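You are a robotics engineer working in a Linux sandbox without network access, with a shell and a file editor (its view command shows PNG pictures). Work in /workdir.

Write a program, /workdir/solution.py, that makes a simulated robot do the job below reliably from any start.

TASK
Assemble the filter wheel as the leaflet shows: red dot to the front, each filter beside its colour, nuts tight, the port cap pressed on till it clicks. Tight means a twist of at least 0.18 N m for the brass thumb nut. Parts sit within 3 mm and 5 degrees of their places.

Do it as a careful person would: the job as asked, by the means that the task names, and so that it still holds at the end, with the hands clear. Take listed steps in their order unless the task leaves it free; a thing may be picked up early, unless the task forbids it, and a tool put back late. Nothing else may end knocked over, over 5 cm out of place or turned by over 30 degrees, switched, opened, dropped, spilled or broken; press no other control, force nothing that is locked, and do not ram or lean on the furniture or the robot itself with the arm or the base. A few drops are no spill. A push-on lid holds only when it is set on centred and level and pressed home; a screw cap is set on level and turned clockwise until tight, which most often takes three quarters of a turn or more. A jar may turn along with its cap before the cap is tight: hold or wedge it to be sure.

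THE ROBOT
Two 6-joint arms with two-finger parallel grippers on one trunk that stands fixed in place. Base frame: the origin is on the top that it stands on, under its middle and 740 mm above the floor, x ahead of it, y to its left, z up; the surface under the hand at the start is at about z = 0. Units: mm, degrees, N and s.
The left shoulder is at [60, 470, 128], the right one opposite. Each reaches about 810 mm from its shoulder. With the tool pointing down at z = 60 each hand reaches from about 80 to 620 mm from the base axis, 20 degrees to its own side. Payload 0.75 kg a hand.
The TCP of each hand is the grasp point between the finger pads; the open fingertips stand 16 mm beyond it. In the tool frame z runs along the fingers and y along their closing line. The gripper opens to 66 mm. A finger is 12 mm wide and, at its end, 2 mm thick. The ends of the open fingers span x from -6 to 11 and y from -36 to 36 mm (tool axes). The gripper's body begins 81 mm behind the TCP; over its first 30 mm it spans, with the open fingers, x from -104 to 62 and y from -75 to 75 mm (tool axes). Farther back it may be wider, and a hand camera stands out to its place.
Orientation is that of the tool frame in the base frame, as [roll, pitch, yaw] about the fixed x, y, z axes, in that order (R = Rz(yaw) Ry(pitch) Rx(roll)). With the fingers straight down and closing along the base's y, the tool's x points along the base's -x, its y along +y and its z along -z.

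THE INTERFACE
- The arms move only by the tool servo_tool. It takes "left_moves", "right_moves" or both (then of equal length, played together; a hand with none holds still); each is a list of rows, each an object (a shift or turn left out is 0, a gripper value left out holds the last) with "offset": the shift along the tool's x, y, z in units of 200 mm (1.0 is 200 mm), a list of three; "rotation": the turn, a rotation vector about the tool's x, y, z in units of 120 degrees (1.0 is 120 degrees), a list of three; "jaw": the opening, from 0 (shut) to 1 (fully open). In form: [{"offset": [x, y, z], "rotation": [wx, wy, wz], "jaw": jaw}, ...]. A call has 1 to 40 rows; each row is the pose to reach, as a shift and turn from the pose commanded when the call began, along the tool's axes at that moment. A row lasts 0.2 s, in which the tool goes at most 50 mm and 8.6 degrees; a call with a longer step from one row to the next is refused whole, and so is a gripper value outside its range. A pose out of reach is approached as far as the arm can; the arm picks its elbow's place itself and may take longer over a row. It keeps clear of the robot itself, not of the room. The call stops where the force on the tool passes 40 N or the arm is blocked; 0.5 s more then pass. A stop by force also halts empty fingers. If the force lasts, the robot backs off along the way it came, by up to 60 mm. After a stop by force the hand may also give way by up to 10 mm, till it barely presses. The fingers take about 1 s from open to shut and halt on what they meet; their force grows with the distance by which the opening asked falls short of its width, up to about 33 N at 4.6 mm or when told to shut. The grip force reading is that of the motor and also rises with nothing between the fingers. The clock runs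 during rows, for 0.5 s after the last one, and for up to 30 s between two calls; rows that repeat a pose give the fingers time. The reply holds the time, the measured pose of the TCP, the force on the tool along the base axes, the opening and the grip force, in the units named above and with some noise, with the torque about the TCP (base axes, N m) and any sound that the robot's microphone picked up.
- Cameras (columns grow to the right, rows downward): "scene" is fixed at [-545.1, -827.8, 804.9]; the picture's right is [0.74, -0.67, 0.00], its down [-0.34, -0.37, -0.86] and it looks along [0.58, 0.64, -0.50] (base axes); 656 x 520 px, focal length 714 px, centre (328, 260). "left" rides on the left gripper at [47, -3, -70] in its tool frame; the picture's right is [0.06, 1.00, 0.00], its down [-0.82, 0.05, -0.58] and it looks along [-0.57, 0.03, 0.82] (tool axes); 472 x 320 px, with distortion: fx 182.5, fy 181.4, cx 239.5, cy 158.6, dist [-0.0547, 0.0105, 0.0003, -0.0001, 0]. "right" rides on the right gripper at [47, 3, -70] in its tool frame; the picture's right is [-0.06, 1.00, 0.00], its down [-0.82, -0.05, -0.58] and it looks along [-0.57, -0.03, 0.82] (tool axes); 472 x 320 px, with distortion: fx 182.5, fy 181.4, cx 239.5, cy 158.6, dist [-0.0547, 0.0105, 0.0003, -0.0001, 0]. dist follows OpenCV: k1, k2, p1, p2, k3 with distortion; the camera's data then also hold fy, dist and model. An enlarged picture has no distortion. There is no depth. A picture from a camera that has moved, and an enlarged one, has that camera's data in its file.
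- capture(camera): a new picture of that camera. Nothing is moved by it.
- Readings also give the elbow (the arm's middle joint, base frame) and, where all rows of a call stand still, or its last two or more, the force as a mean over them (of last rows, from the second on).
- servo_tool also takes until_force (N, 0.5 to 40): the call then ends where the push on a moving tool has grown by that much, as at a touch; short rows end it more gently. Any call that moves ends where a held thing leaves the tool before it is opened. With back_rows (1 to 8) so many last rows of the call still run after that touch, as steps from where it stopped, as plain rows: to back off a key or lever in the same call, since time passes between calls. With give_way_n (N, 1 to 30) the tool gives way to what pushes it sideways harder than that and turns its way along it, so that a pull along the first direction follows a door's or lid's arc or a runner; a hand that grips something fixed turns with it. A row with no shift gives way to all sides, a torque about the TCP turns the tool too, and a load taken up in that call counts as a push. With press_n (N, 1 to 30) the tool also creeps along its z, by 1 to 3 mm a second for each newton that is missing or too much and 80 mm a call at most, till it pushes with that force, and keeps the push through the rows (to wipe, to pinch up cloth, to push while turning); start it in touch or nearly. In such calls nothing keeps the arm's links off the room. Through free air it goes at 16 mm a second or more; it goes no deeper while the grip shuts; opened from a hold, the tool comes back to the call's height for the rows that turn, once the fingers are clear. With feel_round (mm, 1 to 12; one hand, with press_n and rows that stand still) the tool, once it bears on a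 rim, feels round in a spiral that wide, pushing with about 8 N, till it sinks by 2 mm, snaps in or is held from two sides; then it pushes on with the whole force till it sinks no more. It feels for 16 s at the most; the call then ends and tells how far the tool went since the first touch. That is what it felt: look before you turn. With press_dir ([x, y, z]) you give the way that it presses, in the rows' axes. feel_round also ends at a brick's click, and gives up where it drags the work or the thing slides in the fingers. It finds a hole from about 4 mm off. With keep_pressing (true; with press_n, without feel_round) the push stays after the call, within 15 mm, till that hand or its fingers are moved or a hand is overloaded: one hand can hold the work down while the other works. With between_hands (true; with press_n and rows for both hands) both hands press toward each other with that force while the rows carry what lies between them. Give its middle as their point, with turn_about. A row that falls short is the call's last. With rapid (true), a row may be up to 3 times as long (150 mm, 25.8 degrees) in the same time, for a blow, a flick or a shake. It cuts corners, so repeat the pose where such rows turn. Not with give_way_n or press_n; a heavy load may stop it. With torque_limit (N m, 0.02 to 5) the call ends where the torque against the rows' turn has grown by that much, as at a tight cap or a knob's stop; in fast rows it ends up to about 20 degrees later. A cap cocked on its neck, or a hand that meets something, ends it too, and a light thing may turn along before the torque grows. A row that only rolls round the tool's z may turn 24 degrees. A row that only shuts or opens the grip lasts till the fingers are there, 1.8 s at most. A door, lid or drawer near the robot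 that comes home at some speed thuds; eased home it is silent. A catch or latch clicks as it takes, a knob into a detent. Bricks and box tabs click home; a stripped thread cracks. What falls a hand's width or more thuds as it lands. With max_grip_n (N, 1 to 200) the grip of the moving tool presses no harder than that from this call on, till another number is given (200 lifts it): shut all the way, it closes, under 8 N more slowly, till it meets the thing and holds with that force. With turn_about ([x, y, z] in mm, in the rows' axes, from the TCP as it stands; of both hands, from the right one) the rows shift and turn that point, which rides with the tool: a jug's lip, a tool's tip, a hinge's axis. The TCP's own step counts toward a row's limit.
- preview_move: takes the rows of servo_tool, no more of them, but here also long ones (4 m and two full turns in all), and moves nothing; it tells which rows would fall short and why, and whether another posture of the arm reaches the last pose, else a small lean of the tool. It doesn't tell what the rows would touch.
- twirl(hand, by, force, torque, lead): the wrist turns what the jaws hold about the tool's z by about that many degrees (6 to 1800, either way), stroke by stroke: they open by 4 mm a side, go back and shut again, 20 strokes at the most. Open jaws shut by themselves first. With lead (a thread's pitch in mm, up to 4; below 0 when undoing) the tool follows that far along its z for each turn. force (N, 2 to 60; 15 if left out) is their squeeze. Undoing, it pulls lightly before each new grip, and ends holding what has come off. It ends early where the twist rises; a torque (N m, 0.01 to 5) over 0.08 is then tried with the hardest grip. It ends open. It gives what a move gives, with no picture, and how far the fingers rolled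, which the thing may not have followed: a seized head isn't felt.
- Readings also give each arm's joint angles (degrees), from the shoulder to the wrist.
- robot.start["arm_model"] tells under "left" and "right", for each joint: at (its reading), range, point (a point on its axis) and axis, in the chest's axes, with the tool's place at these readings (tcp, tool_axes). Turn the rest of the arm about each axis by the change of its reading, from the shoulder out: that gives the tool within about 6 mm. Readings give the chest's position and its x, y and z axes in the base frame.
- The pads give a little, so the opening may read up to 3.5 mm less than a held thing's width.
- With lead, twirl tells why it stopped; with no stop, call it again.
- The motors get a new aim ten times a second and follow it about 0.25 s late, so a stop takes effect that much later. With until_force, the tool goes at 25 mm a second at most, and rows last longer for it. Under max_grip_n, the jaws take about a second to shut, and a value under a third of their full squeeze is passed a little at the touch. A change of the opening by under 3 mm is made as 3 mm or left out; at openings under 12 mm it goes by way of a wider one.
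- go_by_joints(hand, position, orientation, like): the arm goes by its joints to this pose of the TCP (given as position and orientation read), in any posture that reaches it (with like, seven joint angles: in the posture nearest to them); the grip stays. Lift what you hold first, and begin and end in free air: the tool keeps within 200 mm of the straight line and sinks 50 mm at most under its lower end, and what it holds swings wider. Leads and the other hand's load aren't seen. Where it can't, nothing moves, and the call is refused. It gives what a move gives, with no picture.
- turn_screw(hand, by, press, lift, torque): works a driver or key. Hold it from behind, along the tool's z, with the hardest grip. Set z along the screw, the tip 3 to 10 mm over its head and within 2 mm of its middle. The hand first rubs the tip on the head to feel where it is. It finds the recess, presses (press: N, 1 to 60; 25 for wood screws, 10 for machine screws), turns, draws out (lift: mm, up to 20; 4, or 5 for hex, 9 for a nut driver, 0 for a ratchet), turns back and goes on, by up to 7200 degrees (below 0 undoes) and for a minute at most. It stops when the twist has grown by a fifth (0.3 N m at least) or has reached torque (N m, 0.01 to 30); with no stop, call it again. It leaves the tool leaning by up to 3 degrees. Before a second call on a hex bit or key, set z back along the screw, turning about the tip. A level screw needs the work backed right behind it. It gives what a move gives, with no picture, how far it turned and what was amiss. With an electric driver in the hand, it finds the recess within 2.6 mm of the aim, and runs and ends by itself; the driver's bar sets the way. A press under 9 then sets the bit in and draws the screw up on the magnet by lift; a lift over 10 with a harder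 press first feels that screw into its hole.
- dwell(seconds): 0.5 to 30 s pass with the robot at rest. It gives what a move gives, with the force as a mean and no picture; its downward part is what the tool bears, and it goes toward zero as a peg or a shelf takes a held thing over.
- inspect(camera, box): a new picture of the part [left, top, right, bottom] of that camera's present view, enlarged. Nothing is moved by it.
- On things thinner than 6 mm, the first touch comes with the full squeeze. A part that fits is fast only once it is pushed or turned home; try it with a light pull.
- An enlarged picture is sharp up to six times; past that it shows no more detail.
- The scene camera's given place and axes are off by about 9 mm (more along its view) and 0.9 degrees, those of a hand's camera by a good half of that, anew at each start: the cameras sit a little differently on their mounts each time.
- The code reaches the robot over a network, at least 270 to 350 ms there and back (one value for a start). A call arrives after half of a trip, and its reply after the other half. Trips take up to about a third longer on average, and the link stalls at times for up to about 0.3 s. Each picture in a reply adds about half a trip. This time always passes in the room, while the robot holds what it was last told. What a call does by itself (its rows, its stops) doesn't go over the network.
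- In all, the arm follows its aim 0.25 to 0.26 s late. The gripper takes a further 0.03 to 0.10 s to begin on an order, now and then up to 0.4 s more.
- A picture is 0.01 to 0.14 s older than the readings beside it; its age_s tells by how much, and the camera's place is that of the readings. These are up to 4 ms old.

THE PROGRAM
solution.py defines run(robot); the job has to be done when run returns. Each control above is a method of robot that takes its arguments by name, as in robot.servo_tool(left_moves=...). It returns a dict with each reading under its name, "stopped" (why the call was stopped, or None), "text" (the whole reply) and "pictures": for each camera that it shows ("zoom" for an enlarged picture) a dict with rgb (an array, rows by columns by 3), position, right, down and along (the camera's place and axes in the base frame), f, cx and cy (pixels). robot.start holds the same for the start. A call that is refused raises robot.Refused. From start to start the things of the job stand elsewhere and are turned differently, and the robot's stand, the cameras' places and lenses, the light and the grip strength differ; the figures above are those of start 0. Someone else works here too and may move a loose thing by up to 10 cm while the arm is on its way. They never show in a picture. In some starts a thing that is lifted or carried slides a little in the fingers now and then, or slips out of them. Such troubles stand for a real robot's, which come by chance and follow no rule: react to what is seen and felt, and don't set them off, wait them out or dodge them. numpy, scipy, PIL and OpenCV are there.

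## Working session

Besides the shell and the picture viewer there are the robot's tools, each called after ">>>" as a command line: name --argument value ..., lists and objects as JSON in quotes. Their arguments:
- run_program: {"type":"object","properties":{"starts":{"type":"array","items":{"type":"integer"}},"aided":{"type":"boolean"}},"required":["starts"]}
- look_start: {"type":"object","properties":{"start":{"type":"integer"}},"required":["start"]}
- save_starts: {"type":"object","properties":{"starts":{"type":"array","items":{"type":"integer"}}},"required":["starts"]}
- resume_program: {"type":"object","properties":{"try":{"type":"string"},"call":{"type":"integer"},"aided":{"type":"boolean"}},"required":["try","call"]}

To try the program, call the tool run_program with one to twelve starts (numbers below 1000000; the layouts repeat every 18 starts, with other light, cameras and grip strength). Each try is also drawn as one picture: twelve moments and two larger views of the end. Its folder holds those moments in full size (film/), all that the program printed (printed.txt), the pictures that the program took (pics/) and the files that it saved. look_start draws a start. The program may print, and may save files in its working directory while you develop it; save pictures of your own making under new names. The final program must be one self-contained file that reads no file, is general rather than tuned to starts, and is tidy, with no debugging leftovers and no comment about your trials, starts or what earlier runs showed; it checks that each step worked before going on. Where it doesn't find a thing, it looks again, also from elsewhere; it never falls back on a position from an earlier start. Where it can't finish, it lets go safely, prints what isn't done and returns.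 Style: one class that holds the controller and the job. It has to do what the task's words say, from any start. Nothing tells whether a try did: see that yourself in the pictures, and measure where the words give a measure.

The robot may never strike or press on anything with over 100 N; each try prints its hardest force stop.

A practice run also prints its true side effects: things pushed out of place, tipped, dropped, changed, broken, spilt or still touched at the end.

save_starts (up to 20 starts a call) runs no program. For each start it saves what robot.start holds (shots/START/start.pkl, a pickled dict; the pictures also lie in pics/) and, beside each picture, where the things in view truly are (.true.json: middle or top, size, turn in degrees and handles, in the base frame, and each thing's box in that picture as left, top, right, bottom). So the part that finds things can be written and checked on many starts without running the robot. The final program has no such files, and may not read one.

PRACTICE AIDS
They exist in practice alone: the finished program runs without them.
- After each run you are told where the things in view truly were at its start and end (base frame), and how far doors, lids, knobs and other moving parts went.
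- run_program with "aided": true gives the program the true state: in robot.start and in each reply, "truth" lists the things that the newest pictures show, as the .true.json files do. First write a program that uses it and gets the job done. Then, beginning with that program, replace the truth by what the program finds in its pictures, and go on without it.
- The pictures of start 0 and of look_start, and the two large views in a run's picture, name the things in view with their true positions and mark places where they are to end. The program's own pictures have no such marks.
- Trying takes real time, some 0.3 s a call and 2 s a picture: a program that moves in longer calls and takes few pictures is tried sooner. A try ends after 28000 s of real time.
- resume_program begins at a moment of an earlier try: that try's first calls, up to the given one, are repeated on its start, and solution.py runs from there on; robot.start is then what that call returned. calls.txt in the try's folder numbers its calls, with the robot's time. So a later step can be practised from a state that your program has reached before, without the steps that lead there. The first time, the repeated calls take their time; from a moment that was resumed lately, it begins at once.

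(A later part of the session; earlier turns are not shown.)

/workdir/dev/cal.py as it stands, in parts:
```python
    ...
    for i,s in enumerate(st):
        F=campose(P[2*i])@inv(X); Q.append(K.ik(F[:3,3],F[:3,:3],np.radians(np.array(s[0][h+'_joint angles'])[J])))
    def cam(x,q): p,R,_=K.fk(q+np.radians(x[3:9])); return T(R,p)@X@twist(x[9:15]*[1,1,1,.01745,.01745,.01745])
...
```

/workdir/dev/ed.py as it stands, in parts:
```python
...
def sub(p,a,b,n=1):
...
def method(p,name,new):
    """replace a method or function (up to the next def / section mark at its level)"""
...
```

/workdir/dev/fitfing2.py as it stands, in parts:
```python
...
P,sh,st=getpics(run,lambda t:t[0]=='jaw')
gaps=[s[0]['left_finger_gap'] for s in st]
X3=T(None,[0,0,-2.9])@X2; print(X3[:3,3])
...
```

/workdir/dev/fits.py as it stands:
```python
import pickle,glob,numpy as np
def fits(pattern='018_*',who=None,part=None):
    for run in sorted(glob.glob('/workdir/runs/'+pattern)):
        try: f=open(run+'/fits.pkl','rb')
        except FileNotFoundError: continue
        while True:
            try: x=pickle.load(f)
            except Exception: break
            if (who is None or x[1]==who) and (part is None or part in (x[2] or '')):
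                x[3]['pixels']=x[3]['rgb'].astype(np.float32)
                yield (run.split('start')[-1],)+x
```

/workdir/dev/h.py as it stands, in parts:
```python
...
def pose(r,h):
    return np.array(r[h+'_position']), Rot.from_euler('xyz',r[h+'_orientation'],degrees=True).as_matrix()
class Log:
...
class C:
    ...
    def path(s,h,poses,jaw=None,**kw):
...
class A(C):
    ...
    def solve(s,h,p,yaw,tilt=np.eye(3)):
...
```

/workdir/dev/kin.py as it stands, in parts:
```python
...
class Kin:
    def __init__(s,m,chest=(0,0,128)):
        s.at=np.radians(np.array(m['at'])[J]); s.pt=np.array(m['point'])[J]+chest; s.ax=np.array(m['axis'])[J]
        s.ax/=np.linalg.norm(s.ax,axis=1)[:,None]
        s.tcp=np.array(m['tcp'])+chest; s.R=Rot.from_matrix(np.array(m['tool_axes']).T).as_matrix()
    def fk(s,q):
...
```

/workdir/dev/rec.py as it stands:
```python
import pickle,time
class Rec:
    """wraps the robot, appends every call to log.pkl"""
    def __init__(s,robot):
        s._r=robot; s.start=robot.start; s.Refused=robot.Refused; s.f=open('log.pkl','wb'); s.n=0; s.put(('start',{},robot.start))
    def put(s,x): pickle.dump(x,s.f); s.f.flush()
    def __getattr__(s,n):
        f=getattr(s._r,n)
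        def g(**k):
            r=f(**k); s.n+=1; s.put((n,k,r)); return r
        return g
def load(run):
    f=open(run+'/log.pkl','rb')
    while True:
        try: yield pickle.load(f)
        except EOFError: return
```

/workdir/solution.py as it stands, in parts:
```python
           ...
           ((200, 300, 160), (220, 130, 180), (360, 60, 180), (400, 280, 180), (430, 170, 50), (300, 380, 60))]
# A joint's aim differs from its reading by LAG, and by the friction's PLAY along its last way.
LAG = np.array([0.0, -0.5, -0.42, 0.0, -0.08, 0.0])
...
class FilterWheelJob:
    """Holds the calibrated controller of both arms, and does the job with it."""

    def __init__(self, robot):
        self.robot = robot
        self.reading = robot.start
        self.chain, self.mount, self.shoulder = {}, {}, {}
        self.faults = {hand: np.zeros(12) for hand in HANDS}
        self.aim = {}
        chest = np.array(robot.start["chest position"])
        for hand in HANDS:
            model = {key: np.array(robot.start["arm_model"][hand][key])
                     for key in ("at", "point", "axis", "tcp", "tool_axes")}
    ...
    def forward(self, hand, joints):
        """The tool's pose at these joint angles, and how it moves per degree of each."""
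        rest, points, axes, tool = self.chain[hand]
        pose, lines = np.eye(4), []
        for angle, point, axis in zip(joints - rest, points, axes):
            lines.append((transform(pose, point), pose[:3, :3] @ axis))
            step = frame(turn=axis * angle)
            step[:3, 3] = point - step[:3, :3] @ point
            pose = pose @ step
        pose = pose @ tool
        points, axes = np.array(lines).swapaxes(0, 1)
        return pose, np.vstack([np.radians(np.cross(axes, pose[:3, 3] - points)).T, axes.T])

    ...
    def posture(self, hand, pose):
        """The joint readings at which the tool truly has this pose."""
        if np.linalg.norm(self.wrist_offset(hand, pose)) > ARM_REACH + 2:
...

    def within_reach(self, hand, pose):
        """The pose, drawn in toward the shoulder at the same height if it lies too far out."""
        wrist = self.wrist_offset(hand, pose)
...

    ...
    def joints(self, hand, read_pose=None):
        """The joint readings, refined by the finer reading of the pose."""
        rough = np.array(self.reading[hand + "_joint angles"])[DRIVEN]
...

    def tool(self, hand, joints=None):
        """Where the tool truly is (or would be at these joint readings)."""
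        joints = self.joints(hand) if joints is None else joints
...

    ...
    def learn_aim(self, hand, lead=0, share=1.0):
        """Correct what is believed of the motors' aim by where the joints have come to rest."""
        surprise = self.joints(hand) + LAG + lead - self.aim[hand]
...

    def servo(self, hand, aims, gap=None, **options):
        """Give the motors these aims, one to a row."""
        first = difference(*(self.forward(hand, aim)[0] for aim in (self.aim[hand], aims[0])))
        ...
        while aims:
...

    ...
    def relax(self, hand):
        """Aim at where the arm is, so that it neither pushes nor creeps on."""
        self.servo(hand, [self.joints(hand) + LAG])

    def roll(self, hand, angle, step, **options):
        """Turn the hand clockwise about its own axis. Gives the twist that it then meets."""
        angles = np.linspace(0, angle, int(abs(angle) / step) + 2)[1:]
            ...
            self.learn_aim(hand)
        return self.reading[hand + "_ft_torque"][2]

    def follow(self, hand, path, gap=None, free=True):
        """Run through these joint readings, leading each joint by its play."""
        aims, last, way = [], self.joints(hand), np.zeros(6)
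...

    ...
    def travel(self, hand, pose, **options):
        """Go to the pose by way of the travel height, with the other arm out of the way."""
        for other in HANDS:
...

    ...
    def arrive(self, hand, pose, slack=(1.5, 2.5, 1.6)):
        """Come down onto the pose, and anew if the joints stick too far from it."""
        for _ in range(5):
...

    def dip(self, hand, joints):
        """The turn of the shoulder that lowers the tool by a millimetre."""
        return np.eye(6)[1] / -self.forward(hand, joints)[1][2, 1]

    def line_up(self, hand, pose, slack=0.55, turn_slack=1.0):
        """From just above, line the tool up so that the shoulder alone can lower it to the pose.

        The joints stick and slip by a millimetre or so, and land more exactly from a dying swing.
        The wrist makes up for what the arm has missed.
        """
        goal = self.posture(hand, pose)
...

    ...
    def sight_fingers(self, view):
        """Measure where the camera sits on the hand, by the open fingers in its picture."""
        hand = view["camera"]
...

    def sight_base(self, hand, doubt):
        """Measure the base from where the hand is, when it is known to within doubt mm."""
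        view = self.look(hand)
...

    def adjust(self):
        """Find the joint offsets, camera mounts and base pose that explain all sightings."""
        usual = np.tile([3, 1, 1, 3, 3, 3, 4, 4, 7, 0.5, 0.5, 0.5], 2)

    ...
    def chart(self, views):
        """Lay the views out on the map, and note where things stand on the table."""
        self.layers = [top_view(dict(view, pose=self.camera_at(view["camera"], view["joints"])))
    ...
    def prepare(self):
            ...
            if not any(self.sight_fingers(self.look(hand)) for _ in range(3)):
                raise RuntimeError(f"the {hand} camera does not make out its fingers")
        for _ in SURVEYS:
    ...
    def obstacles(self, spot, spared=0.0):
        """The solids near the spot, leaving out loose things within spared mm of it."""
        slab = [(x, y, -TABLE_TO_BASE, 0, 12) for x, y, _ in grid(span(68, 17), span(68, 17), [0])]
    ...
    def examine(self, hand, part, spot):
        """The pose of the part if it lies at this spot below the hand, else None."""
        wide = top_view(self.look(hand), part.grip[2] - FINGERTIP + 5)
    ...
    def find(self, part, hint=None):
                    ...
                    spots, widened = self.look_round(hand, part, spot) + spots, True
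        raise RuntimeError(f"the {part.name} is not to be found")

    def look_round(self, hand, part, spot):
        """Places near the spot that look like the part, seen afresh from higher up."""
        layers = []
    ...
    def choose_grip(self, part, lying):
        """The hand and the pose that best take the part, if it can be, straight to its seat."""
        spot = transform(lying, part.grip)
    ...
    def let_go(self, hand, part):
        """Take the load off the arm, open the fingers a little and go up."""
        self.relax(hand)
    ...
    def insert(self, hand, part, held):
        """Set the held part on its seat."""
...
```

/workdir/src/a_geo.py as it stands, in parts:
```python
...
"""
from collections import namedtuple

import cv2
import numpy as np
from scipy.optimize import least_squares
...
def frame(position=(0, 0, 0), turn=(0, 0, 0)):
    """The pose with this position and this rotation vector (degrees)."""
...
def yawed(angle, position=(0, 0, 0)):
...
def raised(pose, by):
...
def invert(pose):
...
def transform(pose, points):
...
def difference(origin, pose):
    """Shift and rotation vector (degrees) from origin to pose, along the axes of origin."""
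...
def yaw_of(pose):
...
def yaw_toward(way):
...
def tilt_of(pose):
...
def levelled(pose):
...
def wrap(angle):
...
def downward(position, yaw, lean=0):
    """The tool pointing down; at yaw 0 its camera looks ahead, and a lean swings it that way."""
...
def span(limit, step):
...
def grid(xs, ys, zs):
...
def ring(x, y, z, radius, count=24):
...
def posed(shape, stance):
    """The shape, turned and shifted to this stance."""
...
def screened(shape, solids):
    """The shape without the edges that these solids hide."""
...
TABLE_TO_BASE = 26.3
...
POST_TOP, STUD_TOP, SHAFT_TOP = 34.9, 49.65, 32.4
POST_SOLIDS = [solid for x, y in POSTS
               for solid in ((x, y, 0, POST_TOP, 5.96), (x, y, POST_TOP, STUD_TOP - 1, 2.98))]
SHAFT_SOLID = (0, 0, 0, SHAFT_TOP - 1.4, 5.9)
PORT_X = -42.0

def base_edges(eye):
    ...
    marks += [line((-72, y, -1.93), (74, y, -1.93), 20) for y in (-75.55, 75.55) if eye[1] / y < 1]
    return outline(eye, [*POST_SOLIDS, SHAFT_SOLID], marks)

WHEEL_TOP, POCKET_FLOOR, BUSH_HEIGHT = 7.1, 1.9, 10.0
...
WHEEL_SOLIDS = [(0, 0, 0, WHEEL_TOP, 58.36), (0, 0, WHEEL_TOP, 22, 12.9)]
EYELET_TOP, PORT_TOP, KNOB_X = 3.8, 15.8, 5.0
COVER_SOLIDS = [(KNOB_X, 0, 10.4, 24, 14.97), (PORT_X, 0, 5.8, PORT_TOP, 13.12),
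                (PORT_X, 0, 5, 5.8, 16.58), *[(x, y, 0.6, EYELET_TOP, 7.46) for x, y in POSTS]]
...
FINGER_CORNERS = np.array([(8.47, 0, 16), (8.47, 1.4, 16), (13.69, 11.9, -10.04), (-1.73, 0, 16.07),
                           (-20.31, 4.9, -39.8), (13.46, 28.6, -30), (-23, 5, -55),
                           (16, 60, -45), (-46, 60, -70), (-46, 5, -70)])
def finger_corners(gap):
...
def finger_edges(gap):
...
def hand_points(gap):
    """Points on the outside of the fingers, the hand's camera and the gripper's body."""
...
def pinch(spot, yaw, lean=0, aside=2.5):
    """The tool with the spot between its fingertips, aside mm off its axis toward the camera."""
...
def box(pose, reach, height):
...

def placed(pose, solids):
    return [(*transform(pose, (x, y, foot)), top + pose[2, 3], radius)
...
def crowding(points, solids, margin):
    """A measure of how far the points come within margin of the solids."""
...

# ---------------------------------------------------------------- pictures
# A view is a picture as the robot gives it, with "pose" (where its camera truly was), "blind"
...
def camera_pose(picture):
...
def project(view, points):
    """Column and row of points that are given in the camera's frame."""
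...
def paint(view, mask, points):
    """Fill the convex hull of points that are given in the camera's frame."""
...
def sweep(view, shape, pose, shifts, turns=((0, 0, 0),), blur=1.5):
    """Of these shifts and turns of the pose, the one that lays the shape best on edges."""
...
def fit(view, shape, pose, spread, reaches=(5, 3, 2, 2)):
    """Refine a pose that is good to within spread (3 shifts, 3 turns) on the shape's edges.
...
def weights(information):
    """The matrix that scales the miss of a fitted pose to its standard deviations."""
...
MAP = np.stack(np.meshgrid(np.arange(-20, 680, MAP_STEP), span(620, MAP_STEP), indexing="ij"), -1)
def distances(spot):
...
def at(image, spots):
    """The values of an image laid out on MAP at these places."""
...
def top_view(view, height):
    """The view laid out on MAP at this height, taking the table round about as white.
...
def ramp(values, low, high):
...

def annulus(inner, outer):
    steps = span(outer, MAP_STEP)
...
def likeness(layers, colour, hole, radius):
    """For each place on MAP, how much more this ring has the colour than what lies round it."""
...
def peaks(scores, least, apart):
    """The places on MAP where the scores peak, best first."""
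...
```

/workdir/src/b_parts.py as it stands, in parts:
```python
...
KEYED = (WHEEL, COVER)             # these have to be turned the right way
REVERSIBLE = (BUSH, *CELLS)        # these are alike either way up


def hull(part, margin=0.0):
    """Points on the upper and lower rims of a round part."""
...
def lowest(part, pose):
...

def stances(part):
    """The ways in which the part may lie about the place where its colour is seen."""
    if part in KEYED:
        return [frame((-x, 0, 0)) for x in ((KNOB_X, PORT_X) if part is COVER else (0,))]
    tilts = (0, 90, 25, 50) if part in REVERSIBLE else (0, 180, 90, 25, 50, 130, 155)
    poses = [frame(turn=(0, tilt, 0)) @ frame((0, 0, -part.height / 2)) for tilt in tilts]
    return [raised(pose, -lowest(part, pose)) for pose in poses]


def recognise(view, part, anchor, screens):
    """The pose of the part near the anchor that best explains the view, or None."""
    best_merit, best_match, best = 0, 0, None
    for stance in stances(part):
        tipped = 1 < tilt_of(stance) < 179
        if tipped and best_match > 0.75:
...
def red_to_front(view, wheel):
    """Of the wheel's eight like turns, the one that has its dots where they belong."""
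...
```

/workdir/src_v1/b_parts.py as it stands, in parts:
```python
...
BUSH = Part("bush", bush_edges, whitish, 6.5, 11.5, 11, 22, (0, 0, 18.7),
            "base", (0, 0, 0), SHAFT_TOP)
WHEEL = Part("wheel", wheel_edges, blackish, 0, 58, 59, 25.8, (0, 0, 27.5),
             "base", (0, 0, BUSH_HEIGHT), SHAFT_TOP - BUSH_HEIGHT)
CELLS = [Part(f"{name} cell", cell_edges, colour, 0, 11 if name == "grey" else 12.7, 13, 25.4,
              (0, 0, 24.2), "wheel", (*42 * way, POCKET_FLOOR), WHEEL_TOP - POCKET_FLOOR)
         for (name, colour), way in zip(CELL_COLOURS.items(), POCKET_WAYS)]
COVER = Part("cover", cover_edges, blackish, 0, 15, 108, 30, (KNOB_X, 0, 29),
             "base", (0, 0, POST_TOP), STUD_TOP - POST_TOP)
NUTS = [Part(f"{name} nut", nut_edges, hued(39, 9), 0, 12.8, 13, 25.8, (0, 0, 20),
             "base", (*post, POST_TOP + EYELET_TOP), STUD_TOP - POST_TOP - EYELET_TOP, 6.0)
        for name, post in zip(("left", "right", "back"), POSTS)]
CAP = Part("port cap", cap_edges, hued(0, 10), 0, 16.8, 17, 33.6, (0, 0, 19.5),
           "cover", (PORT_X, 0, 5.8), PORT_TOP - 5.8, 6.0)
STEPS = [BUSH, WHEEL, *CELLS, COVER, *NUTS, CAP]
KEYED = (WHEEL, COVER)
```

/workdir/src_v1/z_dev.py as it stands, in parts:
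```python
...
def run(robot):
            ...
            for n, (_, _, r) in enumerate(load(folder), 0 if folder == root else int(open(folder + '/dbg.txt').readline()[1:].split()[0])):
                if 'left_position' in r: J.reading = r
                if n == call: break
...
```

```bash
cd /workdir && sed -n '/^def EXPERIMENT/,$p' runs/020_start148/solution.py | tail -90; python3 - <<'E'
import sys; sys.path.insert(0,'dev')
from rec import load
import re,collections
c=collections.Counter()
for run in ['018_start108','018_start117','018_start120','020_start132','020_start148','016_start114','017_start112']:
    for n,k,r in load('runs/'+run):
        if r.get('stopped'): c[re.sub(r'[\d.]+','#',r['stopped'])]+=1
        for l in r.get('text','').split('\n'):
            if not l.startswith(('left_','right_','clock','chest')): c['T:'+re.sub(r'[-\d.]+','#',l)[:230]]+=1
for k,v in c.most_common(40): print(v,k)
E
```

```text
def EXPERIMENT(J):
    for part in STEPS[len(J.fitted):]: J.install(part)
    for h in HANDS: J.park(h)

def truth_of(J, key, near=None):
    r = J.robot.capture(camera=J.hand)
    ts = [t for t in r['truth'] if key in t['name']] if isinstance(r['truth'], list) else r['truth']
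    if near is not None and isinstance(ts, list): ts = [t for t in ts if np.linalg.norm(np.subtract(t['centre'][:2], near[:2])) < 25]
    return [{k: v for k, v in t.items() if k not in ('box',)} for t in ts] if isinstance(ts, list) else ts
def preview(J, hand, pose):
    step = difference(J.forward(hand, J.aim[hand])[0], J.forward(hand, J.posture(hand, pose) + LAG)[0])
    return J.robot.preview_move(**{hand + "_moves": [{"offset": (step[:3] / 200).tolist(), "rotation": (step[3:] / 120).tolist()}]})
H = {'green cell': 15, 'left nut': 14, 'port cap': 12, 'bush': 10}
def low(part, pose):
    return transform(pose, np.vstack([ring(0, 0, z, part.width / 2)[:, :3] for z in (0, H[part.name])]))[:, 2].min()
def pinch(spot, yaw, lean):
    g = downward(spot, yaw, lean) @ frame((-3, 0, -12))
    return raised(g, max(0, 3 - transform(g, [(-1.7, 0, 16), (8.5, 0, 16)])[:, 2].min()))
def shots(J, hand, spot, yaw, tag):
    for turn in (0, 70):
        J.move(hand, J.within_reach(hand, downward((*spot[:2], 85), yaw + turn * SIDE[hand] * -1)), gap=FULL_GAP)
        v = J.look(hand, transform(frame((*spot[:2], 0)), grid((-28, 28), (-28, 28), (0, 25))))
        cv2.imwrite(f'tip_{tag}_{turn}.png', v['rgb'][..., ::-1])
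        pickle.dump((J.robot.n, 'tip', tag, {k: x for k, x in v.items() if k != 'pixels'}, frame((*spot[:2], 0)), None, {}), FITS); FITS.flush()
def EXPERIMENT(J):
    J.wheel = J.base @ frame(WHEEL.seat); J.cover = J.base @ frame(COVER.seat)
    for part, key in ((CELLS[3], 'green'), (CAP, 'cap')):
      try:
        lying = J.find(part); hand, grip = J.choose_grip(part, lying); J.hand = hand
        held = J.pick(hand, part, lying, grip)
        k = len(J.fitted); J.fitted.append(None); J.fitted.pop()
        best = None
        for spot in grid(range(150, 420, 10), span(420, 10), [0]):
            d = np.linalg.norm(spot[:2] - J.shoulder[hand][:2])
            if 390 < d < 450 and abs(spot[:2] - J.base[:2, 3]).max() > 150 and spot[1] < J.base[1, 3] + 240:
                room = np.linalg.norm(J.clutter - spot[:2], axis=1).min()
                if best is None or room > best[0]: best = room, spot
        spot = best[1]; yaw = yaw_toward(spot[:2] - J.shoulder[hand][:2]); dbg('spot', best)
        pose = yawed(yaw_of(J.tool(hand) @ held) + yaw - yaw_of(J.tool(hand)), spot) @ invert(held)
        J.travel(hand, raised(pose, 15)); J.move(hand, raised(pose, -2), 4, free=False); J.let_go(hand, part)
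        lying = J.tool(hand) @ held; lying = yawed(0, (*lying[:2, 3], 0))
        for stage, (l0, l1) in enumerate(((-35, 40), (-20, 40))):
            mid = transform(lying, (0, 0, H[part.name] / 2))
            g = pinch(mid, yaw, l0); dbg('posture', J.posture(hand, g), preview(J, hand, g)['text'])
            J.move(hand, raised(g, 40), gap=part.width + 16); J.arrive(hand, g); J.set_gap(hand, 0); dbg('gripped', J.gap(hand), J.reading[hand + '_ft_force'])
            held = invert(J.tool(hand)) @ lying
            J.move(hand, raised(J.tool(hand), 40), 10)
            e = downward(mid, yaw, l1); e = frame((*(mid - transform(e @ held, (0, 0, H[part.name] / 2)))[:2], 0)) @ e; e = raised(e, -low(part, e @ held))
            dbg('posture', J.posture(hand, e), e[2, 3], preview(J, hand, e)['text'])
            J.move(hand, raised(e, 30)); J.move(hand, raised(e, 8), 8); J.move(hand, raised(e, -2), 3, free=False)
            dbg('down', difference(e, J.tool(hand)), J.reading[hand + '_ft_force'])
            J.let_go(hand, part); J.move(hand, raised(J.tool(hand), 40), 15)
            shots(J, hand, mid, yaw, f'{key}{stage}')
            t = truth_of(J, key); dbg('truth', t)
            c = np.array(min(t, key=lambda t: np.linalg.norm(np.subtract(t['centre'][:2], mid[:2])))['centre'], float) if t else mid
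            lying = yawed(yaw, (*c[:2], part.width / 2)) @ frame(turn=(0, -90, 0)) @ frame((0, 0, -H[part.name] / 2))
        J.clutter = np.vstack([J.clutter, c[:2] + grid(span(12, 4), span(12, 4), [0])[:, :2]])
      except Exception: dbg(traceback.format_exc())
    J.install(COVER)
    def screw(hand, part, seat):
        J.hand = hand
        spot = transform(seat, (0, 0, NUT_GRIP))
        waist = J.rough_posture(hand, downward(spot, 0))[0]
        start = downward(spot, STROKE / 2 - SIDE[hand] * waist) @ frame((-0.7, 0, 0))
        J.relax(hand)
        def regrip():
            J.set_gap(hand, part.width + 10)
            J.roll(hand, SIDE[hand] * (J.joints(hand)[5] - J.posture(hand, start)[5]), 22)
            if (abs(difference(start, J.tool(hand))[:3]) > 1.4).any():
                J.arrive(hand, start, (1.2, 1.2, 1.2)); J.relax(hand)
            J.set_gap(hand, 0)
        def tell(tag, t): dbg(tag, t, 'j6', J.joints(hand)[5], J.gap(hand), J.reading[hand + '_gripper_force'], (J.reading['stopped'] or '')[:50], truth_of(J, 'nut', spot))
        for _ in range(7):
            regrip(); tell('stroke', J.roll(hand, STROKE, 10, torque_limit=0.12))
        regrip()
        for _ in range(14):
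            t = J.roll(hand, 8, 2); tell('step', t)
            if t > 0.15: break
        for _ in range(4): tell('more', J.roll(hand, 2, 2))
        for limit in (0.15, 0.2, 0.25, 0.3):
            regrip(); tell(f'slow {limit}', J.roll(hand, 15, 0.5, torque_limit=limit))
        regrip()
        for _ in range(8): tell('back', J.roll(hand, -1.5, 2))
        J.set_gap(hand, part.width + 10)
        J.reading = J.robot.twirl(hand=hand, by=60, torque=0.25, lead=1.0); J.learn_aim(hand); tell('twirl', news(J.reading))
        J.set_gap(hand, part.width + 10)
    FilterWheelJob.screw = lambda self, *a: screw(*a)
    J.install(NUTS[1])
1296 T:left joints allow a turn about the tool's z of: [#, #]
1094 T:right joints allow a turn about the tool's z of: [#, #]
389 T:taken
302 T:# times; it has an f, cx and cy of its own
66 T:right hand out of reach, approached as far as the arm can: row # (row #: the arm would meet the robot's body; short by # mm and # degrees)
16 T:every row is in reach
7 stopped in row # (left hand): the torque grew by the amount asked; the commanded pose is now the measured one
7 T:stopped in row # (left hand): the torque grew by the amount asked; the commanded pose is now the measured one
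4 stopped in row # (right hand): the torque grew by the amount asked; the commanded pose is now the measured one
4 T:stopped in row # (right hand): the torque grew by the amount asked; the commanded pose is now the measured one
4 T:left hand out of reach, approached as far as the arm can: row # (row #: the arm can't take that pose from this posture; short by # mm and # degrees)
2 stopped in row # (left hand): the held thing left the tool; the commanded pose is now the measured one
2 T:stopped in row # (left hand): the held thing left the tool; the commanded pose is now the measured one
2 T:fingers rolled: #
2 T:strokes: #
1 T:heard: snap
1 stopped in row # (right hand): the arm was blocked (hand on something outside); the commanded pose is now the measured one
1 T:stops so far: #
1 T:stopped in row # (right hand): the arm was blocked (hand on something outside); the commanded pose is now the measured one
1 T:heard: thud
1 stopped in row # (left hand): the force on the tool passed its limit at # N (the readings are from after the stop); the commanded pose is now the measured one
1 T:stops so far: #, the hardest at # N
1 T:stopped in row # (left hand): the force on the tool passed its limit at # N (the readings are from after the stop); the commanded pose is now the measured one
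```

```bash
cd /workdir && grep -H -A3 "no colour" runs/01[2-9]*/dbg.txt | grep -v nut | cut -c1-170 | head -50; grep -H TROUBLE -B2 runs/*/dbg.txt | cut -c1-220 | head -50; python3 /tmp/t1.py 2>&1 | tail -22
```

```text
runs/014_start114/dbg.txt:[175 t321] examine orange cell [  94. -242.] no colour
runs/014_start114/dbg.txt:[180 t329] examine orange cell [ 280. -242.] no colour
runs/014_start114/dbg.txt:[186 t341] examine orange cell [532. 598.] no colour
runs/014_start114/dbg.txt-[222 t418] examine orange cell [  62. -190.] 0.98 0.99 [  62.9  -188.24    0.29] 0.00
runs/014_start114/dbg.txt-[225 t424] arrive [ 0.07  0.51 -0.43 -0.25 -0.16  0.28]
runs/014_start114/dbg.txt-[226 t426] gripped 24.20
--
runs/015_start114/dbg.txt-[535 t1177] round [370. 154.] [array([424.,  72.]), array([358., 268.])]
runs/015_start114/dbg.txt-[546 t1195] arrive [ 0.79  0.31 -0.99 -0.1   0.13  0.02]
--
runs/015_start114/dbg.txt-[606 t1486] round [370. 154.] [array([358., 268.])]
runs/015_start114/dbg.txt-[613 t1496] arrive [ 0.16  0.3   0.41 -0.34 -0.08 -0.16]
--
runs/015_start114/dbg.txt-[717 t1678] round [164.  72.] [array([160.,  76.]), array([276.,  64.])]
runs/015_start114/dbg.txt-[770 t1788] round [160.  74.] [array([160.,  76.]), array([276.,  64.])]
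runs/015_start114/dbg.txt-[780 t1805] Traceback (most recent call last):
runs/015_start114/dbg.txt-  File "solution.py", line 1225, in run
runs/015_start114/dbg.txt-    EXPERIMENT(J)
--
runs/017_start106/dbg.txt-[241 t447] round [424. 202.] [array([358., 194.]), array([458., 350.])]
runs/017_start106/dbg.txt-[248 t458] arrive [-0.74  0.96  0.5  -0.08 -0.14 -0.16]
--
runs/018_start108/dbg.txt-[609 t1086] round [400. 186.] [array([348., 236.])]
runs/018_start108/dbg.txt-[616 t1096] arrive [-0.52 -0.47 -0.55  0.07  0.13 -0.08]
--
runs/018_start108/dbg.txt-[740 t1344] round [400. 186.] []
runs/018_start108/dbg.txt-[747 t1355] arrive [-0.52 -0.36 -0.46 -0.06 -0.13 -0.07]
--
runs/018_start109/dbg.txt:[211 t360] examine red cell [395.58 -79.59] no colour
runs/018_start109/dbg.txt-[217 t368] round [395.58 -79.59] [array([348., -42.])]
runs/018_start109/dbg.txt-[221 t372] examine red cell [348. -42.] 0.94 0.95 [346.56 -40.85  -0.71] -0.00
runs/018_start109/dbg.txt-[224 t378] arrive [-0.69  0.63  0.47 -0.12 -0.24  0.14]
--
runs/018_start109/dbg.txt-[659 t1152] round [392. 228.] [array([300., 270.]), array([352., 286.])]
runs/018_start109/dbg.txt-[666 t1161] arrive [-0.25 -0.66 -0.99  0.07 -0.21  0.01]
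--
runs/018_start109/dbg.txt-[748 t1327] round [392. 228.] [array([352., 286.])]
runs/018_start109/dbg.txt-[755 t1337] arrive [-0.38  0.26 -1.17 -0.11 -0.2   0.08]
--
runs/018_start111/dbg.txt-[615 t1047] round [266. 292.] [array([280., 174.])]
runs/018_start111/dbg.txt-[622 t1057] arrive [-0.44 -0.04  0.39 -0.07  0.08 -0.01]
--
runs/018_start111/dbg.txt-[747 t1281] round [266. 292.] []
runs/018_start111/dbg.txt-[799 t1386] round [ 454. -576.] [array([ 510., -620.]), array([ 444., -618.]), array([ 508., -586.]), array([ 444., -584.])]
--
runs/018_start115/dbg.txt:[357 t583] examine grey cell [ 124. -196.] no colour
runs/018_start115/dbg.txt-[364 t594] examine grey cell [328. 176.] 0.60 0.17 [326.12 170.64   0.07] 0.00
runs/018_start115/dbg.txt-[400 t672] examine grey cell [382.  82.] 0.76 0.74 [383.02  81.98  -0.77] -0.00
runs/018_start115/dbg.txt-[403 t678] arrive [ 0.16 -0.14  1.7   0.16  0.08  0.18]
--
runs/015_start114/dbg.txt-[463 t868] arrive [-0.04 -0.28 -1.02  0.03  0.11  0.46]
runs/015_start114/dbg.txt-[464 t870] gripped 29.20
runs/015_start114/dbg.txt:[466 t873] TROUBLE the left arm was stopped: stopped in row 4 (left hand): the held thing left the tool; the commanded pose is now the measured one [177.39 176.28 112.39] 0.00
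--
runs/015_start114/dbg.txt-[638 t1540] arrive [-0.17  0.07 -1.07 -0.2  -0.13  0.28]
runs/015_start114/dbg.txt-[639 t1541] gripped 25.00
runs/015_start114/dbg.txt:[641 t1545] TROUBLE the right arm was stopped: stopped in row 4 (right hand): the held thing left the tool; the commanded pose is now the measured one [182.34  71.27 113.67] 0.00
--
runs/018_start109/dbg.txt-[205 t352] arrive [ 0.46  0.61  0.51 -0.2   0.11  0.1 ]
runs/018_start109/dbg.txt-[206 t354] gripped 0.00
runs/018_start109/dbg.txt:[206 t354] TROUBLE the fingers have not got the red cell [395.58 -79.59  21.69] 0.00
--
runs/018_start117/dbg.txt-[287 t489] arrive [ -4.47  -0.06 -40.79  -0.49  -0.82   0.84]
runs/018_start117/dbg.txt-[288 t490] gripped 0.00
runs/018_start117/dbg.txt:[288 t490] TROUBLE the fingers have not got the blue cell [ 188.31 -465.52   62.98] 0.00
--
runs/018_start117/dbg.txt-[305 t512] arrive [ -6.28  -5.37 -28.27   0.36  -1.47  -0.15]
runs/018_start117/dbg.txt-[306 t513] gripped 0.00
runs/018_start117/dbg.txt:[306 t513] TROUBLE the fingers have not got the blue cell [ 189.54 -471.32   50.49] 0.00
--
runs/018_start117/dbg.txt-[323 t535] arrive [ -8.01  -7.28 -36.97   1.04  -1.74   4.5 ]
runs/018_start117/dbg.txt-[324 t537] gripped 0.00
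runs/018_start117/dbg.txt:[324 t537] TROUBLE the fingers have not got the blue cell [ 191.14 -473.8    59.33] 0.00
--
runs/018_start117/dbg.txt-[341 t558] arrive [ -7.31  -7.08 -41.05   0.39  -2.17   5.82]
runs/018_start117/dbg.txt-[342 t559] gripped 0.00
runs/018_start117/dbg.txt:[342 t559] TROUBLE the fingers have not got the blue cell [ 190.67 -473.27   63.39] 0.00
--
runs/018_start117/dbg.txt-[359 t580] arrive [ -7.04  -8.41 -43.61   0.49  -1.77   6.34]
runs/018_start117/dbg.txt-[360 t582] gripped 0.00
runs/018_start117/dbg.txt:[360 t582] TROUBLE the fingers have not got the blue cell [ 190.16 -474.83   66.28] 0.00
--
runs/018_start117/dbg.txt-[377 t603] arrive [ -8.11 -11.96 -38.95   0.99  -1.84   7.11]
runs/018_start117/dbg.txt-[378 t605] gripped 0.00
runs/018_start117/dbg.txt:[378 t605] TROUBLE the fingers have not got the blue cell [ 192.03 -478.05   62.12] 0.00
--
runs/020_start132/dbg.txt-[245 t428] arrive [ 0.17 -1.28 -1.44  0.4  -0.04 -0.13]
runs/020_start132/dbg.txt-[246 t429] gripped 24.50
runs/020_start132/dbg.txt:[248 t433] TROUBLE the left arm was stopped: stopped in row 5 (left hand): the held thing left the tool; the commanded pose is now the measured one [420.64  70.93 135.64] 0.00
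130 bush1 0.85 [0.97] (array([ 306.3, -215.7,    1.2]), 0)
130 bush1 0.85 [1.0] (array([ 307.7, -215.4,    0.2]), 0)
135 bush0 0.26 [0.32, 0.84] (array([ 348.6, -418.9,   10.3]), 89)
135 bush0 0.38 [0.24, 0.84] (array([ 339.1, -420.7,   11.2]), 92)
135 bush1 0.78 [1.0] (array([ 347.9, -419.5,    0.3]), 0)
135 bush1 0.93 [0.94] (array([ 348.4, -422.1,   -0.5]), 0)
132 green0 0.86 [0.3, 0.96] (array([155.4, -29.8,  12.3]), 90)
132 green0 0.74 [0.28, 0.89] (array([155.5, -30.3,  13.7]), 90)
132 green1 0.97 [0.96] (array([153.3, -40.9,   0.1]), 0)
132 green1 0.97 [0.97] (array([153.5, -41.2,   0.4]), 0)
132 cap0 0.98 [0.55, 0.98] (array([144.9,  84.7,  12.7]), 180)
132 cap0 0.98 [1.0, 0.99] (array([144.9,  84.9,  12.6]), 180)
132 cap1 0.97 [0.99, 1.0] (array([159.3,  62.3,  12.2]), 180)
132 cap1 0.97 [0.99, 0.99] (array([159.2,  62.5,  12.3]), 180)
148 green0 0.83 [0.29, 0.91] (array([ 322.2, -189.8,   11.2]), 90)
148 green0 0.77 [0.22, 0.8] (array([ 321.4, -190. ,   11.4]), 90)
148 green1 0.97 [0.9] (array([ 326.4, -189.3,   -0.7]), 0)
148 green1 0.91 [0.86] (array([ 326.5, -189.3,   -0.7]), 0)
148 cap0 0.45 [0.13, 0.11, 0.24, 0.11, 0.17, 0.28, 0.05] None
148 cap0 nocolour
148 cap1 0.42 [0.08, 0.09, 0.3, 0.13, 0.39, 0.25, 0.12] None
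148 cap1 nocolour
```

```bash
cd /workdir && cat > /tmp/t2.py <<'E'
import sys,json,glob,pickle; sys.path[:0]=['/workdir/dev']
import numpy as np
np.set_printoptions(precision=0,suppress=True,linewidth=200)
exec(''.join(open(f'/workdir/src/{n}.py').read() for n in ('a_geo','b_parts')))
for s in range(54):
    ts=[t for f in glob.glob(f'shots/{s}/pics/*.true.json') for t in json.load(open(f))['things']]
    b=[t for t in ts if 'base' in t['name'] and 'wheel' in t['name']]
    if s==0: print(sorted({t['name'] for t in ts})); print(b[:1])
    if not b: print(s,'none'); continue
    st=pickle.load(open(f'shots/{s}/start.pkl','rb'))
    c=np.array(b[0].get('centre',b[0].get('top'))); yaw=b[0].get('yaw',b[0].get('turn',0))
    base=yawed(yaw,(c[0],c[1],26.3)); out=[]
    for p in (BUSH,COVER,*NUTS,CELLS[4]):
        seat=base@frame(p.seat) if p.carrier=='base' else base@frame((0,0,10))@frame(p.seat)
        w=transform(seat,p.grip)+(0,0,p.entry+9+12+200)
        out.append(min(np.linalg.norm(w-np.array(st['arm_model'][h]['point'][1])-st['chest position']) for h in ('left','right')))
    print(s,c[:2],round(yaw),np.array(out))
E
python3 /tmp/t2.py
```

```text
['beam splitter head', 'blue filter cell', 'brass thumb nut', 'clear wheel cover', 'green filter cell', 'grey filter cell', 'orange filter cell', 'pocket wheel', 'port cap', 'purple filter cell', 'red filter cell', 'teal filter cell', 'thrust bush', 'yellow filter cell']
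[]
0 none
1 none
2 none
3 none
4 none
5 none
6 none
7 none
8 none
9 none
10 none
11 none
12 none
13 none
14 none
15 none
16 none
17 none
18 none
19 none
20 none
21 none
22 none
23 none
24 none
25 none
26 none
27 none
28 none
29 none
30 none
31 none
32 none
33 none
34 none
35 none
36 none
37 none
38 none
39 none
40 none
41 none
42 none
43 none
44 none
45 none
46 none
47 none
48 none
49 none
50 none
51 none
52 none
53 none
```

```bash
cd /workdir && python3 - <<'E'
import json,glob
j=json.load(open('shots/0/pics/000_scene.true.json')); print(j.keys()); print({k:v for k,v in j.items() if k!='things'}); print([t for t in j['things'] if 'centre' not in t][:3]); print(j['things'][0])
E
ls dev; cat > /tmp/t2.py <<'E'
import sys,json,glob,pickle; sys.path[:0]=['/workdir/dev']
import numpy as np
np.set_printoptions(precision=0,suppress=True,linewidth=200)
exec(''.join(open(f'/workdir/src/{n}.py').read() for n in ('a_geo','b_parts')))
for r in sorted(glob.glob('runs/*')):
    f=glob.glob(r+'/state_*.pkl')
    if not f: continue
    try: d=pickle.load(open(max(f),'rb')); base=d['base']
    except Exception as e: continue
    out=[]
    for p in (BUSH,COVER,*NUTS,CELLS[4]):
        seat=base@frame(p.seat) if p.carrier=='base' else base@frame((0,0,10))@frame(p.seat)
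        w=transform(seat,p.grip)+(0,0,p.entry+9+12+200)
        out.append(min(np.linalg.norm(w-d['shoulder'][h]) for h in ('left','right')))
    print(r[5:],int(r.split('start')[1])%18,base[:2,3],round(yaw_of(base),1),np.array(out),d['shoulder']['left'])
E
python3 /tmp/t2.py
```

```text
dict_keys(['time_s', 'things'])
{'time_s': 0.0}
[]
{'name': 'thrust bush', 'centre': [86.0, 71.0, 5.0], 'size': [22.0, 22.0, 10.0], 'yaw': 100.0, 'tilt': 0, 'foot_top_z': [0.0, 10.0], 'box': [249, 328, 255, 338]}
__pycache__
bund.py
cal.py
cal2.py
colors.py
cover.py
dims.py
ed.py
fitbase.py
fitfing.py
fitfing2.py
fitparts.py
fits.py
h.py
kin.py
lib.py
play.py
play2.py
rec.py
shapefit.py
show.py
truth.py
vis.py
014_start112 4 [304.  80.] 0.8 [486. 499. 415. 519. 529. 505.] [ 60. 470. 128.]
014_start114 6 [310. -26.] 0.5 [533. 545. 505. 461. 574. 552.] [ 60. 470. 128.]
015_start114 6 [310. -26.] 0.5 [533. 545. 505. 461. 574. 552.] [ 60. 470. 128.]
016_start114 6 [310. -26.] 0.5 [533. 545. 505. 461. 574. 552.] [ 60. 470. 128.]
017_start106 16 [301.  70.] -0.8 [493. 505. 421. 525. 536. 513.] [ 60. 470. 128.]
017_start112 4 [304.  80.] 0.8 [487. 499. 415. 519. 529. 506.] [ 60. 470. 128.]
018_start108 0 [306.  74.] 0.0 [492. 504. 420. 524. 535. 511.] [ 60. 470. 128.]
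018_start109 1 [309.  79.] 0.7 [490. 502. 418. 522. 533. 509.] [ 60. 470. 128.]
018_start111 3 [302.  73.] 0.2 [491. 503. 419. 524. 533. 510.] [ 60. 470. 128.]
018_start115 7 [299. -23.] 0.3 [531. 542. 498. 459. 571. 549.] [ 60. 470. 128.]
018_start117 9 [ 307. -126.] -0.1 [452. 465. 480. 381. 498. 473.] [ 60. 470. 128.]
018_start120 12 [306. -78.] -0.4 [489. 501. 522. 418. 532. 509.] [ 60. 470. 128.]
020_start132 6 [311. -26.] 0.1 [534. 545. 505. 461. 575. 552.] [ 60. 470. 128.]
020_start148 4 [304.  80.] 0.7 [486. 498. 415. 519. 529. 505.] [ 60. 470. 128.]
```

```bash
cd /workdir && cat > src/c_ctl.py <<'E'


# ---------------------------------------------------------------- the robot

HANDS = ("left", "right")
SIDE = {"left": 1, "right": -1}
DRIVEN = [0, 1, 3, 4, 5, 6]        # those of the seven joints read that move
WRIST_TO_TCP = 200.0
ARM_REACH = 597.0                  # shoulder to wrist, with the elbow still a little bent
ROLL_LIMIT = 155.0
FULL_GAP = 66.0
ROBOT_SOLIDS = [(0, 0, 0, 70, 47), (-10, 0, 0, 400, 32),
                *[(60, y, 0, top, r) for y in (-470, 470) for top, r in ((20, 100), (170, 60))]]
# A joint's aim differs from its reading by LAG, and by the friction's PLAY along its last way.
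LAG = np.array([0.0, -0.5, -0.42, 0.0, -0.08, 0.0])
PLAY = np.array([0.11, 0.6, 0.38, 0.1, 0.15, 0.1])
SHAKE = np.array([0.6, 0.0, -1.08, 0.66, 0.78, 1.08])       # a swing that frees it from friction

TRAVEL = 125.0                     # the TCP's height between places
HOVER = 9.0                        # how far above its entry a part is lined up
OPENING, RELEASE = 8.0, 3.5        # the room beside each finger, in taking and in letting go
SEATING_LEAN = 16.0                # the most that the tool leans as it sets a part on its seat
DETOUR = 30.0                      # the cost of having to set a part down on the way
BINDING = 9.0                      # the push (N) at which a part is taken to go no further
STROKE, TIGHT = 300.0, 0.23        # the hand's turn (degrees), and the twist (N m) to be met
# The places (x, y, yaw) from which the left hand looks over the table; the right one mirrors them.
SURVEYS = [((90, 270, 0), (170, 170, -130), (230, 130, 0), (370, 130, 0), (450, 320, 0),
            (250, 330, 0)),
           ((200, 300, 160), (220, 130, 180), (360, 60, 180), (400, 280, 180), (430, 170, 50),
            (300, 380, 60))]


class FilterWheelJob:
    """Holds the calibrated controller of both arms, and does the job with it.

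    A RuntimeError is a trouble after which a step is tried again. A LookupError ends the job.
    """

    def __init__(self, robot):
        self.robot = robot
        self.reading = robot.start
        self.chain, self.shoulder, self.mount, self.aim = {}, {}, {}, {}
        self.faults = {hand: np.zeros(12) for hand in HANDS}     # of six joints and the camera
        chest = np.array(robot.start["chest position"])
        for hand in HANDS:
            model = {key: np.array(robot.start["arm_model"][hand][key])
                     for key in ("at", "point", "axis", "tcp", "tool_axes")}
            axes = model["axis"][DRIVEN]
            tool = frame(model["tcp"] + chest)
            tool[:3, :3] = Rotation.from_matrix(model["tool_axes"].T).as_matrix()
            self.chain[hand] = (model["at"][DRIVEN], model["point"][DRIVEN] + chest,
                                axes / np.linalg.norm(axes, axis=1)[:, None], tool)
            self.shoulder[hand] = model["point"][1] + chest
            self.mount[hand] = (invert(self.read_pose(hand))
                                @ camera_pose(robot.start["pictures"][hand]))
            self.aim[hand] = self.joints(hand) + LAG
        self.sightings = []            # what the calibration rests on
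        self.carriers = {}             # the poses of base, wheel and cover, once they are in place
        self.fitted = []
        self.layers = self.clutter = self.spare_cover = None
        self.surveys, self.doubted = 0, []
        self.hand, self.part = HANDS[0], STEPS[0]      # the hand at work, and the part in work
        self.held = None               # the part's pose in that hand, while it is held
        self.left_at = None            # where the part has last left the hand
        self.tried = []                # the grips that have been tried on it
        self.clicked = False

    # ------------------------------------------------------------ kinematics

    def forward(self, hand, joints):
        """The tool's pose at these joint angles, and how it moves per degree of each."""
        rest, points, axes, tool = self.chain[hand]
        pose, lines = np.eye(4), []
        for angle, point, axis in zip(joints - rest, points, axes):
            lines.append((transform(pose, point), pose[:3, :3] @ axis))
            step = frame(turn=axis * angle)
            step[:3, 3] = point - step[:3, :3] @ point
            pose = pose @ step
        pose = pose @ tool
        points, axes = np.array(lines).swapaxes(0, 1)
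        return pose, np.vstack([np.radians(np.cross(axes, pose[:3, 3] - points)).T, axes.T])

    def inverse(self, hand, pose, joints):
        for _ in range(25):
            here, slope = self.forward(hand, joints)
            miss = (difference(here, pose).reshape(2, 3) @ here[:3, :3].T).ravel()
            step = np.linalg.solve(slope, miss)
            joints = joints + step.clip(-12, 12)
            if abs(step).max() < 1e-3:
                break
        return joints

    def wrist_offset(self, hand, pose):
        return transform(pose, (0, 0, -WRIST_TO_TCP)) - self.shoulder[hand]

    def outward(self, hand, spot):
        return yaw_toward(spot[:2] - self.shoulder[hand][:2])

    def rough_posture(self, hand, pose):
        waist = -SIDE[hand] * yaw_toward(self.wrist_offset(hand, pose))
        return np.array([waist, 15, 80, 0, 85, wrap(waist + SIDE[hand] * yaw_of(pose))])

    def can_reach(self, hand, pose):
        return (110 < np.linalg.norm(self.wrist_offset(hand, pose)) <= ARM_REACH - 4
                and abs(self.rough_posture(hand, pose)[5]) < ROLL_LIMIT)

    def strain(self, hand, pose):
        """A cost for a wrist that is rolled far round, or bent far in the plane of the arm."""
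        wrist = self.wrist_offset(hand, pose)[:2]
        bend = pose[:2, 2] @ wrist / np.linalg.norm(wrist)
        return (self.rough_posture(hand, pose)[5] / ROLL_LIMIT) ** 4 + (bend / 0.35) ** 4

    def posture(self, hand, pose):
        """The joint readings at which the tool truly has this pose."""
        if np.linalg.norm(self.wrist_offset(hand, pose)) > ARM_REACH + 2:
            raise RuntimeError(f"the {hand} arm does not reach {pose[:3, 3].round()}")
        return self.inverse(hand, pose, self.rough_posture(hand, pose)) - self.faults[hand][:6]

    def within_reach(self, hand, pose):
        """The pose, drawn in toward the shoulder at the same height if it lies too far out."""
        wrist = self.wrist_offset(hand, pose)
        most = np.sqrt((ARM_REACH - 0.5) ** 2 - wrist[2] ** 2)
        excess = max(1 - most / np.linalg.norm(wrist[:2]), 0)
        return frame((*-excess * wrist[:2], 0)) @ pose

    def read_pose(self, hand):
        turn = Rotation.from_euler("xyz", self.reading[hand + "_orientation"], degrees=True)
        return frame(self.reading[hand + "_position"], turn.as_rotvec(degrees=True))

    def joints(self, hand, read_pose=None):
        """The joint readings, refined by the finer reading of the pose."""
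        rough = np.array(self.reading[hand + "_joint angles"])[DRIVEN]
        return self.inverse(hand, self.read_pose(hand) if read_pose is None else read_pose, rough)

    def tool(self, hand, joints=None):
        """Where the tool truly is (or would be at these joint readings)."""
        joints = self.joints(hand) if joints is None else joints
        return self.forward(hand, joints + self.faults[hand][:6])[0]

    def above(self, hand, pose):
        return self.tool(hand)[2, 3] - pose[2, 3]

    def dip(self, hand, joints):
        """The turn of the shoulder that lowers the tool by a millimetre."""
        return np.eye(6)[1] / -self.forward(hand, joints)[1][2, 1]

    def true_mount(self, hand):
        return self.mount[hand] @ frame(self.faults[hand][6:9], self.faults[hand][9:])

    def gap(self, hand):
        return self.reading[hand + "_finger_gap"]

    # ------------------------------------------------------------ motion

    def rows(self, hand, aims):
        """The rows that give the motors these aims."""
        origin = self.forward(hand, self.aim[hand])[0]
        steps = [difference(origin, self.forward(hand, aim)[0]) for aim in aims]
        return [{"offset": (step[:3] / 200).tolist(), "rotation": (step[3:] / 120).tolist()}
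                for step in steps]

    def allows(self, hand, pose):
        """Whether the robot will let the hand come down to the pose."""
        over = self.posture(hand, self.within_reach(hand, raised(pose, TRAVEL - 25)))
        aims = [*np.linspace(self.aim[hand], over, 6)[1:], self.posture(hand, pose) + LAG]
        reply = self.robot.preview_move(**{hand + "_moves": self.rows(hand, aims)})
        return "every row is in reach" in reply["text"]

    def learn_aim(self, hand, lead=0, share=1.0):
        """Correct what is believed of the motors' aim by where the joints have come to rest."""
        surprise = self.joints(hand) + LAG + lead - self.aim[hand]
        self.aim[hand] = self.aim[hand] + surprise - (1 - share) * surprise.clip(-0.6, 0.6)

    def command(self, hand, rows, aim, **options):
        """Run rows that end at this aim. With options, the call is meant to end by itself."""
        self.reading = self.robot.servo_tool(**{hand + "_moves": rows}, **options)
        self.aim[hand] = aim
        self.clicked |= any(sound in self.reading["text"] for sound in ("snap", "click"))
        if self.reading["stopped"] or "press_n" in options:
            self.learn_aim(hand)
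        if self.held is not None and not self.holding():
            raise RuntimeError("it has slipped out of the fingers")
        if self.reading["stopped"] and not options:
            raise RuntimeError(self.reading["stopped"])

    def servo(self, hand, aims, gap=None, **options):
        """Give the motors these aims, one to a row."""
        first = difference(*(self.forward(hand, aim)[0] for aim in (self.aim[hand], aims[0])))
        count = int(max(np.linalg.norm(first[:3]) / 45, np.linalg.norm(first[3:]) / 8)) + 1
        aims = [*np.linspace(self.aim[hand], aims[0], count + 1)[1:], *aims[1:]]
        while aims:
            batch, aims = aims[:24], aims[24:]
            rows = self.rows(hand, batch)
            if gap is not None:
                rows[0]["jaw"] = float(np.clip(gap / FULL_GAP, 0, 1))
            self.command(hand, rows, batch[-1], **options)

    def set_gap(self, hand, gap):
        self.servo(hand, [self.aim[hand]], gap)

    def relax(self, hand):
        """Aim at where the arm is, so that it neither pushes nor creeps on."""
        self.servo(hand, [self.joints(hand) + LAG])

    def roll(self, hand, angle, step, **options):
        """Turn the hand clockwise about its own axis. Gives the twist that it then meets."""
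        angles = np.linspace(0, angle, int(abs(angle) / step) + 2)[1:]
        rows = [{"rotation": [0, 0, float(turned) / 120]} for turned in angles]
        self.command(hand, rows, self.aim[hand] - SIDE[hand] * angle * np.eye(6)[5], **options)
        return self.reading[hand + "_ft_torque"][2]

    def turn_aside(self, hand):
        """Turn the hand where it is, for a look from another side."""
        self.roll(hand, SIDE[hand] * np.copysign(70, self.joints(hand)[5]), 20)

    def follow(self, hand, path, gap=None, free=True):
        """Run through these joint readings, leading each joint by its play."""
        aims, last, way = [], self.joints(hand), np.zeros(6)
        for joints in path:
            moving = abs(joints - last) > 0.012
            way = np.where(moving, np.sign(joints - last), way)
            last = np.where(moving, joints, last)
            aims.append(joints + LAG + way * PLAY)
        self.servo(hand, aims + aims[-1:], gap)
        if free:
            self.learn_aim(hand, way * PLAY, 0.35)

    def move(self, hand, pose, stride=28.0, **options):
        """Go along a straight line, by stride mm a row, as near to the pose as the arm reaches."""
        pose = self.within_reach(hand, pose)
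        start, end = self.joints(hand), self.posture(hand, pose)
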